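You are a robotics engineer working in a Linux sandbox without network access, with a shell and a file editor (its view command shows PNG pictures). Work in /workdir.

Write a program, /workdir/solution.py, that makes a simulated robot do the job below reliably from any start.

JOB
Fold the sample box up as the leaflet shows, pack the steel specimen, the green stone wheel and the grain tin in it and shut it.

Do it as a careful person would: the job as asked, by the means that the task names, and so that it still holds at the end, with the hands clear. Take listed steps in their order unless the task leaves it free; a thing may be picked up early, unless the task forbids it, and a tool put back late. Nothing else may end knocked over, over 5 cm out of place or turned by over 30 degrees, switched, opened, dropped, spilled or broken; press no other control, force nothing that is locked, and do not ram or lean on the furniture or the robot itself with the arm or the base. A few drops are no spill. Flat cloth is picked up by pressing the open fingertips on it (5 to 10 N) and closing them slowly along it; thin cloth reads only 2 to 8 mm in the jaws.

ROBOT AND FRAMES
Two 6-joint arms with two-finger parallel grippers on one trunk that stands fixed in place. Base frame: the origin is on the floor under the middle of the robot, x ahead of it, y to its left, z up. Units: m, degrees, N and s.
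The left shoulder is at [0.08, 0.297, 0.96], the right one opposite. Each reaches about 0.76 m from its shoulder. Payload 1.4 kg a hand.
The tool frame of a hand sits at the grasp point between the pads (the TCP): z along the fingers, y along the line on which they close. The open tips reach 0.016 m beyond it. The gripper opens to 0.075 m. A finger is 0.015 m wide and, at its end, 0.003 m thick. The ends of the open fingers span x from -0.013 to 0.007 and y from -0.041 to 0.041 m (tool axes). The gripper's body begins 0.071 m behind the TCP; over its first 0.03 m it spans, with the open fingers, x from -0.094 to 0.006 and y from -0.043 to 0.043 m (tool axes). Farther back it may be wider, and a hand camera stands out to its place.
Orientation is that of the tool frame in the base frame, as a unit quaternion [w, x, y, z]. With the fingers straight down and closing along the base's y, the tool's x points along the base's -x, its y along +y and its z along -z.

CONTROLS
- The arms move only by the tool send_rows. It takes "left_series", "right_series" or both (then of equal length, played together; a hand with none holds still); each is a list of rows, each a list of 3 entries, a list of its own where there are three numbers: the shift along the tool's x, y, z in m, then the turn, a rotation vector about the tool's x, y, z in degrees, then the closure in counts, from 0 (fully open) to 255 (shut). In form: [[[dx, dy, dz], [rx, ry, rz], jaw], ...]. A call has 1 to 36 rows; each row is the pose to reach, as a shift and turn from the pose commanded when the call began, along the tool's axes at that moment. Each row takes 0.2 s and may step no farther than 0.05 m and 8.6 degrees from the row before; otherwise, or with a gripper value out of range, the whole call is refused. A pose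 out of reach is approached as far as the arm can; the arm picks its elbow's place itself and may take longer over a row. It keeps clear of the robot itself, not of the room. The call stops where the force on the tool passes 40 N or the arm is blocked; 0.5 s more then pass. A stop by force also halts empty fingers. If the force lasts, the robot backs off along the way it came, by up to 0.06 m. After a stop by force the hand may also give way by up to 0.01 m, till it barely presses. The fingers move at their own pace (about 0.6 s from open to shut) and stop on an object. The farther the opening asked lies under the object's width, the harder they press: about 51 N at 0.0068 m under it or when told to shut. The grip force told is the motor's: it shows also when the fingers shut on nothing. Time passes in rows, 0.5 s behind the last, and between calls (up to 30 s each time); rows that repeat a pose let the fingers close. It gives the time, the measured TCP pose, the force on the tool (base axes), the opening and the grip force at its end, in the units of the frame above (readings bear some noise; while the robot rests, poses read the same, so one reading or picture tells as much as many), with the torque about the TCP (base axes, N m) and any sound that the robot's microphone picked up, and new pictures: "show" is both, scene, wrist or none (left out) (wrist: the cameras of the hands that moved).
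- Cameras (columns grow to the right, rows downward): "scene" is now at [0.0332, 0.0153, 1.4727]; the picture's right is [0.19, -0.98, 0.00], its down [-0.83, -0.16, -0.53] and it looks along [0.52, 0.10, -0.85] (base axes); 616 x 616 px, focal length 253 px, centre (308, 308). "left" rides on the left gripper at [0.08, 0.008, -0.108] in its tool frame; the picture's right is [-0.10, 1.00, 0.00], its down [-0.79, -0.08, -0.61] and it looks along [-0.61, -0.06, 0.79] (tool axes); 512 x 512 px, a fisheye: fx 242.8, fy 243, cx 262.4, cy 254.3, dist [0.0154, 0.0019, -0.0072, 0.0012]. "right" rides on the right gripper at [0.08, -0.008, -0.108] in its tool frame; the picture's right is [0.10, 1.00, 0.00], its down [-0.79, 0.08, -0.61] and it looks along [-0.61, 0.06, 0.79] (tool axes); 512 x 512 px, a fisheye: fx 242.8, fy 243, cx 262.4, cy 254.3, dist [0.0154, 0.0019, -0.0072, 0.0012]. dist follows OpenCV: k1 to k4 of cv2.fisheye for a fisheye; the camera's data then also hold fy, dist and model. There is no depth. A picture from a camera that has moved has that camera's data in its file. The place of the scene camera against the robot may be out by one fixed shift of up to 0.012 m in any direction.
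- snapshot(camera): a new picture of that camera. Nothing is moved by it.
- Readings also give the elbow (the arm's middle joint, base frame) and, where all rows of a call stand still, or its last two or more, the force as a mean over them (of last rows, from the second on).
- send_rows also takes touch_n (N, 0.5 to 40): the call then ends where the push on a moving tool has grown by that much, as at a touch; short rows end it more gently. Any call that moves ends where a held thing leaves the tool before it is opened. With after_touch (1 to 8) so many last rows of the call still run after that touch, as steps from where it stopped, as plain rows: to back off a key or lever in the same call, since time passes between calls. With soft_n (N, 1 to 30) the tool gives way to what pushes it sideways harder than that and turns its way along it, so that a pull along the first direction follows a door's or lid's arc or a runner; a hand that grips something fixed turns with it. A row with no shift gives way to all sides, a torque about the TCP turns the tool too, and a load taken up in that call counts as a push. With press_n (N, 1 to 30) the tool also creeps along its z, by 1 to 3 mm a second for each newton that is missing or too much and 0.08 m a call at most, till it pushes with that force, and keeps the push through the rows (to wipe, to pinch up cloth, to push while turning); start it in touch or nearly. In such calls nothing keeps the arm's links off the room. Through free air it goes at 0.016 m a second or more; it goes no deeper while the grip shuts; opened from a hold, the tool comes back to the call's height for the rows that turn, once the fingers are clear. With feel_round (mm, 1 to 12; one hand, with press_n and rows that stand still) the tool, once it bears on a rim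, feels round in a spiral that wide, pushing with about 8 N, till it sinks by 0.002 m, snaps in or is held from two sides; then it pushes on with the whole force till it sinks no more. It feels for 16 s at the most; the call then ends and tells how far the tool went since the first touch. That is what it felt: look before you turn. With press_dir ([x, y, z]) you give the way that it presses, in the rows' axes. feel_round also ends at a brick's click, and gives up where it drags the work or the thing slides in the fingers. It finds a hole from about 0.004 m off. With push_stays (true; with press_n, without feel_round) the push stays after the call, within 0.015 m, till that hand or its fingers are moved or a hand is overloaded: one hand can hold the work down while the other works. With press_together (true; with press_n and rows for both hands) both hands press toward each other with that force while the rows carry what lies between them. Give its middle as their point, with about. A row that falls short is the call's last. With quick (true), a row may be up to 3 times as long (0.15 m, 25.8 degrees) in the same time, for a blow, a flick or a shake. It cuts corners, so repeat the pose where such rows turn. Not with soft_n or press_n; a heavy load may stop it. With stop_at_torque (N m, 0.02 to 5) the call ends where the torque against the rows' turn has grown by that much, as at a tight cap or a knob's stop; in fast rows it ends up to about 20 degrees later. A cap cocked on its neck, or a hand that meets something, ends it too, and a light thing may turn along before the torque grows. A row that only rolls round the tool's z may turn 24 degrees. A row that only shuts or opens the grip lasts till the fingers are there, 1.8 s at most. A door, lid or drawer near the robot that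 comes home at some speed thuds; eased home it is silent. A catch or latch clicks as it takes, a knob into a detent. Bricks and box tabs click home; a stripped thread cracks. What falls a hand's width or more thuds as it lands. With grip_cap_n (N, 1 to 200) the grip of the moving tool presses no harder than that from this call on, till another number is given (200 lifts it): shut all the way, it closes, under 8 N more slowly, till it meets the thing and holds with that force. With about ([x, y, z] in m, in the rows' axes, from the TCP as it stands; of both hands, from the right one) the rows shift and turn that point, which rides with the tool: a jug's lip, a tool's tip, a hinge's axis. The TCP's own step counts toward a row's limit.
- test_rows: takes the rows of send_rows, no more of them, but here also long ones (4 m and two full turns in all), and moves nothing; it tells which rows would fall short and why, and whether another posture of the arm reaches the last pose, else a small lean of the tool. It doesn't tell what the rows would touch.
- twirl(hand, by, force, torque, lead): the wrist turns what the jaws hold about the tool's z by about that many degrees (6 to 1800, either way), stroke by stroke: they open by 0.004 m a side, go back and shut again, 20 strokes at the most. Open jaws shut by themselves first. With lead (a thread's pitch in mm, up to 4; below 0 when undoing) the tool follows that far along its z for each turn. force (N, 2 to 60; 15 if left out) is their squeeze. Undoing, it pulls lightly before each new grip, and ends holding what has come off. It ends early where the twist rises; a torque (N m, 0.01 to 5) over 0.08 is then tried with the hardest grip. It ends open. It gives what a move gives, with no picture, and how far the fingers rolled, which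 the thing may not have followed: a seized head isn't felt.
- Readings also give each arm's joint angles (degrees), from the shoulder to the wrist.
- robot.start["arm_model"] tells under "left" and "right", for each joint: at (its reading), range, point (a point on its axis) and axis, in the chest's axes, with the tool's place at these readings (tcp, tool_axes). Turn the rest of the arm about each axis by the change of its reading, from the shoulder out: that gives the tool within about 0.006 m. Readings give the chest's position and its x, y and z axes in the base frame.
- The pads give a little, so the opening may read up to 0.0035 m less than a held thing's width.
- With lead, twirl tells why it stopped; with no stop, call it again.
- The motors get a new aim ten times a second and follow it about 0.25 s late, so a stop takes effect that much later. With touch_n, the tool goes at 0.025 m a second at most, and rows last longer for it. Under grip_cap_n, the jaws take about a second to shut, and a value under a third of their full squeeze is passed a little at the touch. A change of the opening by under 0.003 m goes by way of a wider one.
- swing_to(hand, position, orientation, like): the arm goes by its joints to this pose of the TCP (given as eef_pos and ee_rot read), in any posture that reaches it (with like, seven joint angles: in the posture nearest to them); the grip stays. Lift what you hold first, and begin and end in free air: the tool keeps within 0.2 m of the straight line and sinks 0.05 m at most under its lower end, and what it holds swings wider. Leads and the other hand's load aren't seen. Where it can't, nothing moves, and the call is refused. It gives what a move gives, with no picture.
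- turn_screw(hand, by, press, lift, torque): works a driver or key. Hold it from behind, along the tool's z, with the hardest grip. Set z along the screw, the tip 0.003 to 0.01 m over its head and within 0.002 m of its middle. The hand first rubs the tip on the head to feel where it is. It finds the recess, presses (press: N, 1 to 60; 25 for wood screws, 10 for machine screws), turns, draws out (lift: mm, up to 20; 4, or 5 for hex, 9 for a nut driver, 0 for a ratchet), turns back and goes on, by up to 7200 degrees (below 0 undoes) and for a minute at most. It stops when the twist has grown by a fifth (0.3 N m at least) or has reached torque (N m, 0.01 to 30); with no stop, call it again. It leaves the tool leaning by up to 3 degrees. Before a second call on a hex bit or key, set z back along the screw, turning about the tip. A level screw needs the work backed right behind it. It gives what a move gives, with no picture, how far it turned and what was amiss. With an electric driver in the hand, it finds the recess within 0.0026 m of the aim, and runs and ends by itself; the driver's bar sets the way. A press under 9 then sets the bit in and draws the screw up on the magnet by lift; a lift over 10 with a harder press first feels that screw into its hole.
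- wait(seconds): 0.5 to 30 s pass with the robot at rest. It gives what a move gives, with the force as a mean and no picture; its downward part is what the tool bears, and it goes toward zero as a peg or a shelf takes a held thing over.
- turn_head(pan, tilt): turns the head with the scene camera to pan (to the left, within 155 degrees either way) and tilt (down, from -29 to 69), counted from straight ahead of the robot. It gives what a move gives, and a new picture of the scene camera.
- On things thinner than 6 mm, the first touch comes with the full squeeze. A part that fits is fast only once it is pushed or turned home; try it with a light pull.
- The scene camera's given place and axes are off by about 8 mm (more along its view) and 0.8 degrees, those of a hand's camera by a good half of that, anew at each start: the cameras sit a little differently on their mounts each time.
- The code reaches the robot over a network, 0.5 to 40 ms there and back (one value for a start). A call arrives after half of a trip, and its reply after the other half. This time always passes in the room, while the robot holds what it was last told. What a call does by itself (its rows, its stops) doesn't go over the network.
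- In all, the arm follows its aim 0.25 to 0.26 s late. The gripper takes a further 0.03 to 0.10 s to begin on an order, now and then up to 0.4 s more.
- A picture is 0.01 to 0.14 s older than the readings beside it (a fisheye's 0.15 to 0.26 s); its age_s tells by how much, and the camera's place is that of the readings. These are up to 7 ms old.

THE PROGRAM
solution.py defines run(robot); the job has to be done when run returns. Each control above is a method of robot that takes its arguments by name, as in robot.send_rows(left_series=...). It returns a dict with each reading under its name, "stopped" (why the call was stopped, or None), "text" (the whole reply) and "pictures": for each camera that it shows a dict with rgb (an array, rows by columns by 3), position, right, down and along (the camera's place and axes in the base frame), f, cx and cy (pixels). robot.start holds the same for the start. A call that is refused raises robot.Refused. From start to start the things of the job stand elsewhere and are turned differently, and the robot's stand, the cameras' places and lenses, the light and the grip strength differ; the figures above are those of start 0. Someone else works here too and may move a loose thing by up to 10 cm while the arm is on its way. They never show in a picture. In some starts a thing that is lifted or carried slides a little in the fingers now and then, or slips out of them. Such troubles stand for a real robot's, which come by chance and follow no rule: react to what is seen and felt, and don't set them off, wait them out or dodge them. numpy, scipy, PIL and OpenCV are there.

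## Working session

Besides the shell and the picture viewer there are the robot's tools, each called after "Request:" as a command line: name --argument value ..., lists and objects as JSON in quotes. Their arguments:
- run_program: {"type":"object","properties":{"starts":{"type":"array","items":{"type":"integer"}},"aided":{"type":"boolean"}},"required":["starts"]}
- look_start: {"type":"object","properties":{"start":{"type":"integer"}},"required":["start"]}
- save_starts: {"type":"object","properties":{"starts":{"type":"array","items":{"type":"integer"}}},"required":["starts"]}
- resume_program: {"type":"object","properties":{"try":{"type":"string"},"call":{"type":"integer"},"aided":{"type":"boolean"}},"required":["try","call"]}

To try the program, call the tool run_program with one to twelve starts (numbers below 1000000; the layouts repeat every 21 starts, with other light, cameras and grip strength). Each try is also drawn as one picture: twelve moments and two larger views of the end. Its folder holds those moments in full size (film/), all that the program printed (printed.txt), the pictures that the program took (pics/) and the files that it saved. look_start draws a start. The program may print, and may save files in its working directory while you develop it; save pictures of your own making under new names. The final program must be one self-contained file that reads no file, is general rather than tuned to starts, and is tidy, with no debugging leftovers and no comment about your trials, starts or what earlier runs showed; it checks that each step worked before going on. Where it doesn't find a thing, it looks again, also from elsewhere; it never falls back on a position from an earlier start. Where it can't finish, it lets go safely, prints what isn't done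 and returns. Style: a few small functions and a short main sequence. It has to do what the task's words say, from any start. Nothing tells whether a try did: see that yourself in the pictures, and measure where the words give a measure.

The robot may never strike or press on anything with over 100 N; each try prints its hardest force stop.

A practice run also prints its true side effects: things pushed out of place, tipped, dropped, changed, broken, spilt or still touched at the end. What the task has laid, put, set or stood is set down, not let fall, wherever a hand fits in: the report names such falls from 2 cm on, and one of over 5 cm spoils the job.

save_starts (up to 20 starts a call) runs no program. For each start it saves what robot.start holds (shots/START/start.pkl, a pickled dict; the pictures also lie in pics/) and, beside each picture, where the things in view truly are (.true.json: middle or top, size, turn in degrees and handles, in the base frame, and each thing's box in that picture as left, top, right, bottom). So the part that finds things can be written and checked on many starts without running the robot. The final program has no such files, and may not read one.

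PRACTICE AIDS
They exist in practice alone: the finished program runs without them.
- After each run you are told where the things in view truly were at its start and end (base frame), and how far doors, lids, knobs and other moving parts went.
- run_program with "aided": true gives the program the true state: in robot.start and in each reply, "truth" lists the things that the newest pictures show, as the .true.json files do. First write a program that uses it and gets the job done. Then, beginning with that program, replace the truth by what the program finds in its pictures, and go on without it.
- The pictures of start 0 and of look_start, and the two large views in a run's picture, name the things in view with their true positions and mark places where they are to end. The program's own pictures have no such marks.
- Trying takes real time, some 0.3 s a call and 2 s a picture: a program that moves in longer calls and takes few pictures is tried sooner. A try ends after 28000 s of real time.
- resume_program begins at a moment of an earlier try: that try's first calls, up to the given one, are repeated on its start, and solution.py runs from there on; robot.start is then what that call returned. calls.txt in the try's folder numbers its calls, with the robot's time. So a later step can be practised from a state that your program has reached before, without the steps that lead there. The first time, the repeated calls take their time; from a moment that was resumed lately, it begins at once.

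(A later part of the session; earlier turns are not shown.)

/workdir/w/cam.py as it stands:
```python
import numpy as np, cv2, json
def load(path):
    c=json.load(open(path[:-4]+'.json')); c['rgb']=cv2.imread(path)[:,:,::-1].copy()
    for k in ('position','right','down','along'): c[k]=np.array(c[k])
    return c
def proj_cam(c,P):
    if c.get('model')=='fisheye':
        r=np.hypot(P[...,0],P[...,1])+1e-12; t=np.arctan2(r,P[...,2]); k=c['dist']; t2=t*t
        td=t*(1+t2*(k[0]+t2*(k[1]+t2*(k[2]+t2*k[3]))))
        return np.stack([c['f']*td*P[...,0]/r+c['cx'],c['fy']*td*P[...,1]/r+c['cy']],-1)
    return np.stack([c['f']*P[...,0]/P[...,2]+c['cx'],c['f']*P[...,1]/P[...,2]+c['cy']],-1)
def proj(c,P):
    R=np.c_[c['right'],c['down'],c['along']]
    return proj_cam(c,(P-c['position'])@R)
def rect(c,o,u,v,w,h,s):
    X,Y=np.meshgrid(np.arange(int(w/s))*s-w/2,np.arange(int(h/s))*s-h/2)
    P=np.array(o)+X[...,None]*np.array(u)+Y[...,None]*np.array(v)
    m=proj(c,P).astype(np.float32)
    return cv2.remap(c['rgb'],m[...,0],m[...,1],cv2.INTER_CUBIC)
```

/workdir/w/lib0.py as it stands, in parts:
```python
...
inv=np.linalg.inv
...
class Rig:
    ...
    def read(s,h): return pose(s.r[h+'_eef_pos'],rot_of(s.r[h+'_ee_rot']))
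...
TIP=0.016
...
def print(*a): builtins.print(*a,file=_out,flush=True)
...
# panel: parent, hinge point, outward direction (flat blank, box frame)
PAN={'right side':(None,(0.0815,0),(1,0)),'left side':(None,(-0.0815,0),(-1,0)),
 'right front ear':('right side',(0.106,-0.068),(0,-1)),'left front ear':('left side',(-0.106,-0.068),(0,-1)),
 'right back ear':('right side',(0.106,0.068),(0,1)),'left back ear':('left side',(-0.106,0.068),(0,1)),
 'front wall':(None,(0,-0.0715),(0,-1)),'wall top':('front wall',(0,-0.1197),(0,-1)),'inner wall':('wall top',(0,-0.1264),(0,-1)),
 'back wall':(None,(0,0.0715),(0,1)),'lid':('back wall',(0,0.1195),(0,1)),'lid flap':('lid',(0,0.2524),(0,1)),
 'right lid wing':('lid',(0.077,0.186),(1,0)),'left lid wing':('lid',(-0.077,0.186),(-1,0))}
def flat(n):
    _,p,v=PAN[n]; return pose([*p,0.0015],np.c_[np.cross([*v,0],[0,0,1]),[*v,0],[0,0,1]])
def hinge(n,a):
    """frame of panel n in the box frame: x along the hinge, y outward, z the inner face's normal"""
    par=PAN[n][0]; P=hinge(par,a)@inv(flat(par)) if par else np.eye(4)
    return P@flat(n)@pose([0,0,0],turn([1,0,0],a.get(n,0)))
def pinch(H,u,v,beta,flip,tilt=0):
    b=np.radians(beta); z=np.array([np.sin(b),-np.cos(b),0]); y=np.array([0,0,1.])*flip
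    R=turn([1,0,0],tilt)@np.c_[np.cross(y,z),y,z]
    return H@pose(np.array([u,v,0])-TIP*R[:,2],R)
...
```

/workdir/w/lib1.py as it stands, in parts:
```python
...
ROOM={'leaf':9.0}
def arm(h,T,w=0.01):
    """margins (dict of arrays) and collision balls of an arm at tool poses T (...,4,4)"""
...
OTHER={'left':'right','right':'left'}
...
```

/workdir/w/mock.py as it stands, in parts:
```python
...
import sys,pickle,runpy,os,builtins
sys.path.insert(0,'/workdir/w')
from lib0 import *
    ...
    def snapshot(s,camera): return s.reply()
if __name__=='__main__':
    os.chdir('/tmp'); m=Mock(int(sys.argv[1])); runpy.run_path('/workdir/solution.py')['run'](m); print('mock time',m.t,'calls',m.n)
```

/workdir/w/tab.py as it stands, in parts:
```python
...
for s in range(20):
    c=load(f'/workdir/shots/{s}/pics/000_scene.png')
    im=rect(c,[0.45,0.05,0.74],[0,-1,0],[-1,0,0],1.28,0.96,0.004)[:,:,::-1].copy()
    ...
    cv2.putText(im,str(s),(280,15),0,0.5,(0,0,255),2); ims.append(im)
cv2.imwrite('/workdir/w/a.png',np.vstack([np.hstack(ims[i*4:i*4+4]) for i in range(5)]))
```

```bash
cd /workdir; cat > w/opt.py <<'E'
import sys; sys.path.insert(0,'/workdir/w')
from lib0 import *
import builtins; print=builtins.print
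exec(open('/workdir/w/lib1.py').read())
def ROT(ax,deg):
    a=np.radians(np.asarray(deg,float)); T=np.zeros(a.shape+(4,4)); T[...,3,3]=T[...,ax,ax]=1; i,j=(ax+1)%3,(ax+2)%3
    T[...,i,i]=T[...,j,j]=np.cos(a); T[...,j,i]=np.sin(a); T[...,i,j]=-np.sin(a); return T
def MOV(x=0,y=0,z=0):
    p=np.stack(np.broadcast_arrays(x,y,z),-1); T=np.zeros(p.shape[:-1]+(4,4))+np.eye(4); T[...,:3,3]=p; return T
def HINGE(n,a):
    par=PAN[n][0]; P=HINGE(par,a)@inv(flat(par)) if par else np.eye(4)
    return P@flat(n)@ROT(0,a.get(n,0))
def GRIP(u,v,beta,flip):
    R=np.eye(4); R[:3,:3]=np.c_[[flip,0,0],[0,0,flip],[0,-1,0]]
    return MOV(u,v,0)@ROT(2,beta)@R@MOV(0,0,-TIP)
def BOX(x,y,psi): return MOV(x,y,0.74)@ROT(2,psi-90)
def pair(h,T,U,w=0.01,wo=0.01):
    _,P,R=arm(h,T,w); _,Q,S=arm(OTHER[h],U,wo)
    D=np.sqrt(np.maximum((P*P).sum(-1)[...,:,None]+(Q*Q).sum(-1)[...,None,:]-2*P@np.swapaxes(Q,-1,-2),0))-S
    return (D.min(-1)-R).min(-1)*1000
ENDS=(('right side',.048,.068),('left side',.048,.068),('right front ear',.058,.022),('left front ear',.058,.022),('inner wall',.047,.077),('lid flap',.04,.07),('right lid wing',.036,.055),('left lid wing',.036,.055),('right back ear',.054,.022),('left back ear',.054,.022))
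def outline(a): return np.array([hinge(n,a)@[s*w,L,0,1] for n,L,w in ENDS for s in (-1,1)])
def cem(f,lo,hi,n=400,it=28,seed=0):
    lo,hi=np.array(lo,float),np.array(hi,float); r=np.random.default_rng(seed); X=r.uniform(lo,hi,(n*3,len(lo))); best=(-1e9,None)
    for i in range(it):
        m=f(X); M=np.array(list(m.values())); s=M.min(0)+0.02*np.minimum(M,40).mean(0)*5; k=np.argsort(-s)[:n//8]
        if s[k[0]]>best[0]: best=(s[k[0]],X[k[0]].copy())
        X=np.clip(r.multivariate_normal(X[k].mean(0),np.cov(X[k].T)*1.6+np.diag(((hi-lo)*0.004)**2),n),lo,hi)
    m={k:v[0] for k,v in f(best[1][None]).items()}
    return min(m.values()),best[1],' '.join(f'{k}={v:.0f}' for k,v in sorted(m.items(),key=lambda kv:kv[1])[:6])
def add(m,tag,h,T,w=0.01,skip=()):
    for k,v in arm(h,T,w)[0].items():
        if k not in skip: m[tag+'.'+k]=v
CH=lambda e:{'front wall':e/3,'wall top':e/3,'inner wall':e/3}
def side(n,state,leaf,edge,bA,fA,fB):
    O=outline(state); ROOM['leaf']=leaf
    def f(X):
        x1,y1,p1,h0,t0,x2,y2,p2,b,u,e1,e2=X.T; m={}; G=GRIP(u,0.02,b,fB); GA=GRIP(0,0.018,bA,fA)
        B1,B2=BOX(x1,y1,p1),BOX(x2,y2,p2)
        pitch=lambda hh:MOV(0,0.29,0)@ROT(0,-np.degrees(hh/0.29))@MOV(0,-0.29,0)
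        A1=B1@pitch(h0+0.035)@HINGE('inner wall',CH(e1))@GA; A2=B2@HINGE('inner wall',CH(e2))@GA
        add(m,'A1','right',A1); add(m,'A2','right',A2)
        T=B1@pitch(h0)@HINGE(n,{n:t0})@G; add(m,'p','left',T); Ta=T@MOV(0,0.02*fB,-0.05); add(m,'ap','left',Ta,0.07)
        m['p.other']=pair('left',Ta,A1,0.07)
        for t in (90,120,140,156):
            T=B2@HINGE(n,{n:t})@G; add(m,f't{t}','left',T,skip=('table',) if t>140 else ())
            if t<=140: m[f't{t}.other']=pair('left',T,A2)
        for i,B in enumerate((B1,B2)):
            m[f'leaf{i}']=(leaf-(B@O.T)[:,0].max(-1))*1000+10
        m['edge']=(x2-edge)*1000-10
        m['same']=45-abs(p1-p2)*0.3-np.hypot(x1-x2,y1-y2)*80
        return m
    return cem(f,[0.25,-0.2,50,0.02,38,0.25,-0.2,50,-45,-0.04,36,36],[0.5,0.2,160,0.06,52,0.5,0.2,160,45,0.04,70,70])
if __name__=='__main__':
    for n,state in (('right side',{}),('left side',{'right side':85})):
      for leaf,edge in ((0.53,0.12),(0.72,0.32)):
        for bA,fA in ((-30,1),(0,1),(-30,-1)):
            r=max((side(n,state,leaf,edge,bA,fA,fB)+(fB,) for fB in (1,-1)),key=lambda r:r[0])
            print(n,leaf,bA,fA,'fB',r[3],round(r[0]),r[1].round(3),r[2],flush=True)
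E
time python3 w/opt.py
```

```text
right side 0.53 -30 1 fB -1 31 [  0.301  -0.01  136.222   0.053  51.946   0.353  -0.002 104.874  10.33    0.036  53.905  40.815] t156.plate=31 leaf1=31 same=31 t156.psi=32 t90.q4=36 ap.q4=36
right side 0.53 0 1 fB -1 31 [  0.27   -0.08  109.458   0.035  51.01    0.376  -0.078  92.434  25.361   0.007  62.798  46.241] leaf1=31 t156.plate=31 same=31 t156.q4=31 t90.far=32 A1.q4=32
right side 0.53 -30 -1 fB -1 8 [  0.25   -0.193 126.157   0.022  42.414   0.36    0.054  76.818   3.627  -0.04   36.     69.862] A1.roll=8 same=9 A2.plate=9 A2.roll=9 t156.plate=9 t156.q4=9
right side 0.72 -30 1 fB -1 37 [  0.405  -0.043 134.374   0.056  51.466   0.404  -0.042 110.372  17.977  -0.026  68.039  68.498] t140.table=37 t156.psi=37 same=38 ap.q4=38 ap.psi=40 p.psi=41
right side 0.72 0 1 fB -1 36 [  0.266  -0.029 109.981   0.022  51.203   0.376  -0.03  109.882  28.675   0.039  40.998  69.515] same=36 t140.table=36 t90.other=36 A2.q4=36 t156.plate=37 A1.q4=37
right side 0.72 -30 -1 fB 1 14 [ 0.25   0.058 89.05   0.043 52.     0.412  0.141 62.528 33.219  0.032 69.638 66.886] A1.roll=14 ap.q4=14 t140.table=14 p.roll=15 A2.plate=21 ap.roll=22
left side 0.53 -30 1 fB 1 27 [  0.4     0.106 100.384   0.046  49.121   0.317   0.159 133.364 -13.193  -0.039  36.     48.222] t156.q4=27 t156.psi=27 ap.q3=27 same=27 p.q3=28 ap.plate=28
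left side 0.53 0 1 fB 1 26 [  0.408   0.031  96.525   0.04   50.786   0.326   0.134 120.407 -23.189  -0.029  39.167  67.944] t156.q4=26 t156.psi=26 t90.plate=26 ap.q3=27 p.plate=27 same=27
left side 0.53 -30 -1 fB -1 8 [  0.356   0.2    76.45    0.053  49.312   0.329   0.2    88.195 -38.042  -0.039  37.447  68.665] A2.roll=8 t156.q4=8 t140.table=8 A2.plate=8 p.q3=13 p.plate=16
left side 0.72 -30 1 fB 1 37 [  0.457  -0.087 135.446   0.05   52.      0.39   -0.112 144.238 -26.351  -0.001  64.138  66.807] t140.table=37 same=37 t156.psi=37 A1.q4=38 ap.plate=40 A2.q4=40
left side 0.72 0 1 fB 1 30 [  0.397  -0.166  74.559   0.057  51.994   0.361  -0.172 114.096 -43.509  -0.04   39.957  69.993] A2.q4=30 t156.psi=30 same=30 t140.table=31 edge=31 p.plate=31
left side 0.72 -30 -1 fB 1 14 [  0.358  -0.186  51.042   0.059  40.771   0.359  -0.19  153.341 -41.341  -0.009  60.151  55.363] A2.roll=14 same=14 t90.far=14 A2.q4=15 t90.plate=15 A1.roll=15
real	0m25.178s
user	0m24.933s
sys	0m0.294s
```

```bash
cd /workdir; cat > w/opt2.py <<'E'
from opt import *
LAY=((0.0,0.53),(0.05,0.68))
def both_layouts(f):
    def g(X):
        m={}
        for i,(dx,leaf) in enumerate(LAY):
            ROOM['leaf']=leaf; m.update({f'{i}{k}':v for k,v in f(X,dx,leaf).items()})
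        return m
    return g
pitch=lambda hh:MOV(0,0.29,0)@ROT(0,-np.degrees(hh/0.29))@MOV(0,-0.29,0)
def inner(e,bA,flat=False): return HINGE('inner wall',{'wall top':e/2,'inner wall':e/2} if flat else CH(e))@GRIP(0,0.018,bA,1)
def wallgrip(u,b,fl): return HINGE('front wall',{'front wall':90})@MOV(0,0,0.00335)@GRIP(u,0.02,b,fl)
def fold(n,state,fB,bA=-20,fA=1,cy=0,ylim=(-0.1,0.1),xmin=0.31):
    O=outline(state); lid='lid' in n
    def f(X,dx,leaf):
        x1,y1,p1,h0,t0,x2,y2,p2,b,u,e1,e2=X.T; m={}; G=GRIP(u,0.02 if not lid else 0.012,b,fB)
        B1,B2=BOX(x1+dx,y1,p1)@MOV(0,-cy,0),BOX(x2+dx,y2,p2)@MOV(0,-cy,0)
        if lid: A1=MOV(0,0,h0+0.025)@B1@wallgrip(0,bA,fA); A2=B2@wallgrip(0,bA,fA); T=MOV(0,0,h0)@B1@HINGE(n,{n:t0})@G
        else: A1=B1@pitch(h0+0.035)@inner(45,bA); A2=B2@inner(45,bA); T=B1@pitch(h0)@HINGE(n,{n:t0})@G
        add(m,'A1','right',A1); add(m,'A2','right',A2)
        add(m,'p','left',T); Ta=T@MOV(0,0.02*fB,-0.05); add(m,'ap','left',Ta,0.07)
        m['p.other']=pair('left',Ta,A1,0.07)
        for t in (90,120,140,156):
            T=B2@HINGE(n,{n:t})@G; add(m,f't{t}','left',T,skip=('table',) if t>140 else ())
            if t<=140: m[f't{t}.other']=pair('left',T,A2)
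        add(m,'out','left',B2@HINGE(n,{n:85})@G@MOV(0,0,-0.05))
        for i,B in enumerate((B1,B2)): m[f'leaf{i}']=(leaf-(B@O.T)[:,0].max(-1))*1000+10
        m['same']=45-abs(p1-p2)*0.4-np.hypot(x1-x2,y1-y2)*100-abs(p2-100)*0.1
        return m
    return cem(both_layouts(f),[xmin-0.02,ylim[0],50,0.02,38,xmin,ylim[0],50,-45,-0.03,36,36],[0.5,ylim[1],160,0.05,48,0.5,ylim[1],160,45,0.03,70,70],n=300)
def ear(n,state,fB,bA=-20):
    O=outline(state); sg=1 if n in('right front ear','left back ear') else -1
    def f(X,dx,leaf):
        x,y,p,b,v,e=X.T; m={}; B=BOX(x+dx,y,p); A=B@inner(e,bA,True); add(m,'A','right',A); G=MOV(0,v,0)@GRIP(sg*0.004,0,sg*b,fB)
        for t in (0,50,100,140,160):
            T=B@HINGE(n,{**state,n:t})@G; add(m,f't{t}','left',T,0.04 if t==0 else 0.01); m[f't{t}.other']=pair('left',T,A)+(10 if t>140 else 0)
            if t in (0,100): add(m,f'up{t}','left',T@MOV(0,0,-0.05))
        m['leaf']=(leaf-(B@O.T)[:,0].max(-1))*1000+10; m['pref']=45-abs(p-100)*0.2-abs(b-90)*0.4-abs(y)*50
        return m
    return cem(both_layouts(f),[0.31,-0.12,50,60,0.028,36],[0.5,0.12,160,110,0.04,60],n=200)
def show(n,r): print(n,'fB',r[3],round(r[0]),r[1].round(3),r[2],flush=True)
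if __name__=='__main__':
    for n,state in (('right side',{}),('left side',{'right side':85})):
        show(n,max((fold(n,state,fB)+(fB,) for fB in (1,-1)),key=lambda r:r[0]))
    up={'right side':84,'left side':84}
    for n in ('right front ear','left front ear','right back ear','left back ear'):
        for fB in (1,-1): show(n,ear(n,up,fB)+(fB,))
    up={k:90 for k in PAN if 'lid' not in k and k!='back wall'}
    for bA,fA in ((-15,1),(0,1),(15,1),(0,-1)):
      print('A',bA,fA)
      for n in ('right lid wing','left lid wing','lid flap'):
        show(n,max((fold(n,up,fB,bA,fA,cy=0.186,ylim=(-0.05,0.2),xmin=0.30)+(fB,) for fB in (1,-1)),key=lambda r:r[0]))
E
cd w; python3 -c "
from opt import *
print(np.abs(GRIP(0.01,0.02,20,-1)-pinch(np.eye(4),0.01,0.02,20,-1)).max(),np.abs(GRIP(0.01,0.02,-30,1)-pinch(np.eye(4),0.01,0.02,-30,1)).max())
print(hinge('right front ear',{'right side':90}).round(3))"; time python3 opt2.py
```

```text
0.0 0.0
[[-0.     0.    -1.     0.082]
 [ 0.    -1.     0.    -0.068]
 [-1.     0.     0.     0.026]
 [ 0.     0.     0.     1.   ]]
right side fB -1 28 [  0.29    0.014 137.879   0.023  48.      0.342   0.029 115.724  14.347   0.03   67.611  37.693] 0t156.psi=28 0leaf1=28 0t156.plate=28 0same=29 1same=29 1A1.q4=29
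left side fB 1 21 [  0.415   0.009  96.594   0.048  47.799   0.349   0.1   120.556 -28.102  -0.027  36.     36.028] 0t156.psi=21 1t156.q4=21 0out.plate=22 1t156.psi=22 0same=22 1same=22
right front ear fB 1 5 [ 0.348  0.12  78.244 87.772  0.028 51.915] 1up100.q4=5 1up0.q4=5 0t0.roll=5 0up0.roll=5 0A.plate=6 1up100.far=6
right front ear fB -1 -26 [  0.31   -0.095 154.979  97.951   0.03   60.   ] 0A.leaf=-26 1t160.roll=-25 1up0.far=-25 1t0.far=-25 0t160.roll=-21 0t50.other=-19
left front ear fB 1 21 [ 0.366  0.12  80.088 95.549  0.039 36.   ] 0t160.roll=21 0t50.other=21 1t50.other=21 0t100.plate=21 0leaf=21 0t0.other=22
left front ear fB -1 -36 [  0.368   0.116 109.52  110.      0.028  44.84 ] 1t50.roll=-36 0t0.roll=-36 0up0.roll=-35 1t0.roll=-30 1up0.roll=-30 0t50.roll=-29
right back ear fB 1 -18 [  0.317   0.119 142.775  61.878   0.04   53.513] 1t0.roll=-18 1t50.roll=-18 0t50.plate=-18 0up0.plate=-16 0t0.roll=-14 0t160.other=-11
right back ear fB -1 28 [ 0.313  0.12  95.341 88.754  0.029 37.402] 0t160.roll=28 1up0.q4=28 1up100.q4=28 0A.plate=28 0A.q3=29 1t160.roll=30
left back ear fB 1 -14 [  0.329  -0.066 142.559  95.188   0.04   60.   ] 0t0.plate=-14 1t160.roll=-14 0up100.plate=-14 0A.leaf=-14 0t100.plate=-11 0t160.plate=-11
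left back ear fB -1 27 [ 0.399  0.12  89.886 81.237  0.04  47.648] 0t0.q3=27 0leaf=28 0t0.roll=28 1t0.roll=28 1up0.roll=30 0up0.roll=30
A -15 1
right lid wing fB -1 30 [  0.297  -0.045 121.706   0.045  47.447   0.373  -0.047 103.164  29.775   0.024  68.845  51.543] 0same=30 1same=30 1out.far=30 0t156.plate=30 0t156.q4=30 0leaf1=30
left lid wing fB 1 21 [  0.403  -0.     88.852   0.05   46.662   0.339   0.103 114.518 -32.669  -0.027  70.     36.   ] 0t156.psi=21 1t156.q4=21 0same=21 1same=21 0leaf1=22 1t156.psi=22
lid flap fB -1 27 [ 0.375  0.094 82.837  0.027 42.163  0.352  0.2   85.661 11.589 -0.03  44.828 38.405] 1t156.q4=27 1t156.psi=27 0t156.q4=28 0t156.plate=28 0t140.other=29 0t140.plate=30
A 0 1
right lid wing fB -1 28 [  0.285  -0.03  122.409   0.028  44.578   0.369  -0.045 101.262  30.272   0.03   60.367  41.453] 0same=28 1same=28 0t156.plate=28 1A1.q4=28 1out.far=28 0t156.q4=29
left lid wing fB 1 20 [  0.398  -0.05   80.934   0.05   47.113   0.33    0.02  111.866 -27.555  -0.03   48.878  70.   ] 0t156.psi=20 1t156.q4=20 1t156.psi=21 0ap.plate=21 0out.plate=21 0leaf0=22
lid flap fB -1 27 [ 0.324  0.134 79.42   0.026 47.426  0.34   0.2   81.059  7.207 -0.023 41.668 59.974] 1t156.psi=27 1t156.q4=27 0t156.q4=28 0t156.plate=29 0t156.psi=30 0t140.plate=32
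A 15 1
right lid wing fB -1 18 [  0.28   -0.048 107.759   0.024  46.224   0.361  -0.049  92.526  34.418   0.027  58.192  61.591] 1A1.q4=18 0t156.q4=18 1ap.q4=19 1p.far=20 0A2.leaf=20 1ap.far=21
left lid wing fB 1 19 [  0.394  -0.047  64.698   0.039  47.162   0.321   0.015 102.338 -35.242  -0.025  36.058  67.873] 0t156.psi=19 1t156.q4=19 0out.plate=19 1A2.q4=19 0ap.q3=20 1t156.psi=20
lid flap fB -1 31 [ 0.353  0.151 61.086  0.027 42.74   0.384  0.188 57.699 29.245  0.026 48.433 67.071] 0t156.psi=31 0t140.table=31 1t140.table=31 0t156.q4=31 0leaf1=31 0A2.plate=32
A 0 -1
right lid wing fB -1 -7 [  0.281  -0.05  160.      0.042  45.275   0.346   0.056  68.789   9.352   0.004  57.578  67.554] 0A1.roll=-7 0leaf0=-7 1A2.roll=-7 0same=-7 1same=-7 0t156.plate=-6
left lid wing fB -1 -1 [  0.403   0.142  65.938   0.038  46.938   0.3     0.197  80.299 -39.581  -0.029  63.685  47.111] 1t156.q4=-1 0t140.table=-1 1A2.roll=-1 1t140.table=-1 0A2.plate=-0 1A1.roll=4
lid flap fB -1 18 [ 0.358  0.148 61.061  0.047 47.529  0.396  0.2   62.042 35.663  0.03  69.536 36.   ] 1A2.roll=18 0A2.plate=18 0leaf1=19 0t156.q4=19 0A1.plate=19 1A1.roll=20
real	0m50.287s
user	0m50.175s
sys	0m0.308s
```

```bash
cd /workdir/w; sed -i 's/\[0.5,0.12,160,110,0.04,60\]/[0.5,0.22,160,110,0.04,60]/' opt2.py; cat > opt3.py <<'E'
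from opt2 import *
up={'right side':84,'left side':84}
for bA in (0,-10):
    print('bA',bA)
    for n,state,fB in (('right side',{},-1),('left side',{'right side':85},1)): show(n,fold(n,state,fB,bA,ylim=(-0.08,0.2))+(fB,))
    for n,fB in (('right front ear',1),('left front ear',1),('right back ear',-1),('left back ear',-1)): show(n,ear(n,up,fB,bA)+(fB,))
    for psi in (61,75,90,105,124):
      print(psi,[[round(float(min(v for v in arm('right',BOX(x,y,psi)@MOV(0,0.174,0)@inner(36,bA,True))[0].values()))) for x in (0.26,0.3,0.34,0.38,0.42,0.46)] for y in (-0.14,-0.08,-0.02)])
E
python3 opt3.py
```

```text
bA 0
right side fB -1 24 [  0.291   0.014 113.701   0.029  46.788   0.366  -0.08   98.211  36.662   0.025  70.     56.253] 0t156.plate=24 0t156.q4=24 1A1.q4=24 0p.leaf=25 0A2.leaf=26 0same=27
left side fB 1 19 [  0.415  -0.03   93.559   0.046  48.      0.331   0.015 107.971 -31.544  -0.026  64.474  70.   ] 1t156.q4=19 0t156.psi=19 1A1.q4=20 0p.plate=20 1t156.psi=20 0leaf0=21
right front ear fB 1 17 [ 0.325  0.22  79.772 92.276  0.028 36.   ] 0t0.roll=17 1t0.other=17 1up100.q4=17 0up0.roll=17 0t0.other=17 0A.plate=17
left front ear fB 1 32 [ 0.384  0.214 87.422 90.57   0.028 36.   ] 0pref=32 1pref=32 0t50.other=32 1t50.other=32 0t160.roll=32 0leaf=32
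right back ear fB -1 33 [  0.31    0.198 104.29   86.411   0.028  40.379] 0pref=33 1pref=33 0t160.roll=33 1up0.q4=33 1t160.roll=33 1up100.q4=35
left back ear fB -1 31 [ 0.396  0.22  89.943 86.757  0.04  37.351] 0t0.q3=31 0pref=31 1pref=31 0leaf=31 0up0.q3=34 0A.table=35
61 [[-22, 10, 24, 33, 33, 33], [-22, 10, 27, 33, 33, 33], [-22, 10, 33, 33, 33, 33]]
75 [[-21, 19, 33, 33, 33, 33], [-21, 19, 33, 33, 33, 33], [-21, 19, 33, 33, 33, 33]]
90 [[-5, 33, 33, 33, 33, 33], [-5, 33, 33, 33, 33, 33], [-5, 33, 33, 33, 33, 33]]
105 [[17, 33, 33, 33, 33, 30], [17, 33, 33, 33, 33, 33], [17, 33, 33, 33, 33, 33]]
124 [[33, 33, 30, 20, 8, -14], [33, 33, 33, 26, 13, -15], [33, 33, 33, 32, 13, -26]]
bA -10
right side fB -1 26 [  0.3     0.012 115.824   0.05   47.942   0.368  -0.068  99.091  35.122   0.03   70.     68.198] 0t156.q4=26 0t156.plate=26 1out.far=26 0leaf1=26 0same=28 1same=28
left side fB 1 20 [  0.416  -0.056  94.379   0.048  47.851   0.342   0.066 113.411 -31.52   -0.023  36.     70.   ] 0t156.psi=20 0p.plate=20 0out.plate=20 1t156.q4=21 1t156.psi=21 0leaf0=21
right front ear fB 1 18 [ 0.355  0.22  76.848 88.494  0.029 38.563] 1up0.q4=18 0A.plate=18 1up100.q4=18 0up0.roll=18 0t0.roll=18 0leaf=20
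left front ear fB 1 30 [ 0.38   0.213 86.247 94.068  0.028 36.101] 0pref=30 1pref=30 0t50.other=30 1t50.other=30 0t160.roll=30 0leaf=31
right back ear fB -1 33 [  0.31    0.2   104.777  86.887   0.029  43.226] 1up0.q4=33 0pref=33 1pref=33 0t160.roll=33 1t160.roll=33 1up100.q4=35
left back ear fB -1 31 [ 0.396  0.22  89.94  86.744  0.04  45.408] 0t0.q3=31 0pref=31 1pref=31 0leaf=31 0up0.q3=34 0t160.q3=40
61 [[-33, -3, 17, 26, 34, 34], [-34, -3, 21, 29, 34, 34], [-29, -3, 28, 34, 34, 34]]
75 [[-22, 1, 24, 34, 34, 34], [-22, 1, 27, 34, 34, 34], [-22, 1, 32, 34, 34, 34]]
90 [[-22, 13, 34, 34, 34, 34], [-22, 13, 34, 34, 34, 34], [-22, 13, 34, 34, 34, 34]]
105 [[-7, 33, 34, 34, 34, 34], [-7, 33, 34, 34, 34, 34], [-7, 33, 34, 34, 34, 34]]
124 [[26, 34, 34, 34, 29, 17], [26, 33, 33, 34, 34, 26], [26, 34, 34, 34, 33, 24]]
```

```bash
cd /workdir; python3 - <<'E'
import sys; sys.path.insert(0,'/workdir/w')
from cam import *
ims=[]
for s in (0,1,3,7,9,16,17,19):
    c=load(f'/workdir/shots/{s}/pics/000_scene.png')
    im=rect(c,[0.5,-0.05,0.74],[0,-1,0],[-1,0,0],1.8,0.9,0.0025)[:,:,::-1].copy()
    for y in np.arange(-0.8,0.81,0.1):
        q=int((-0.05-y+0.9)/0.0025); cv2.line(im,(q,0),(q,10),(0,255,255),1); cv2.putText(im,f'{y:.1f}',(q-10,22),0,0.3,(0,255,255))
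    cv2.putText(im,str(s),(10,50),0,0.7,(0,0,255),2); ims.append((255*(im/255)**0.7).astype(np.uint8))
cv2.imwrite('/workdir/w/a.png',np.vstack([np.hstack(ims[i*2:i*2+2]) for i in range(4)]))
E
```

```text
(no output)
```

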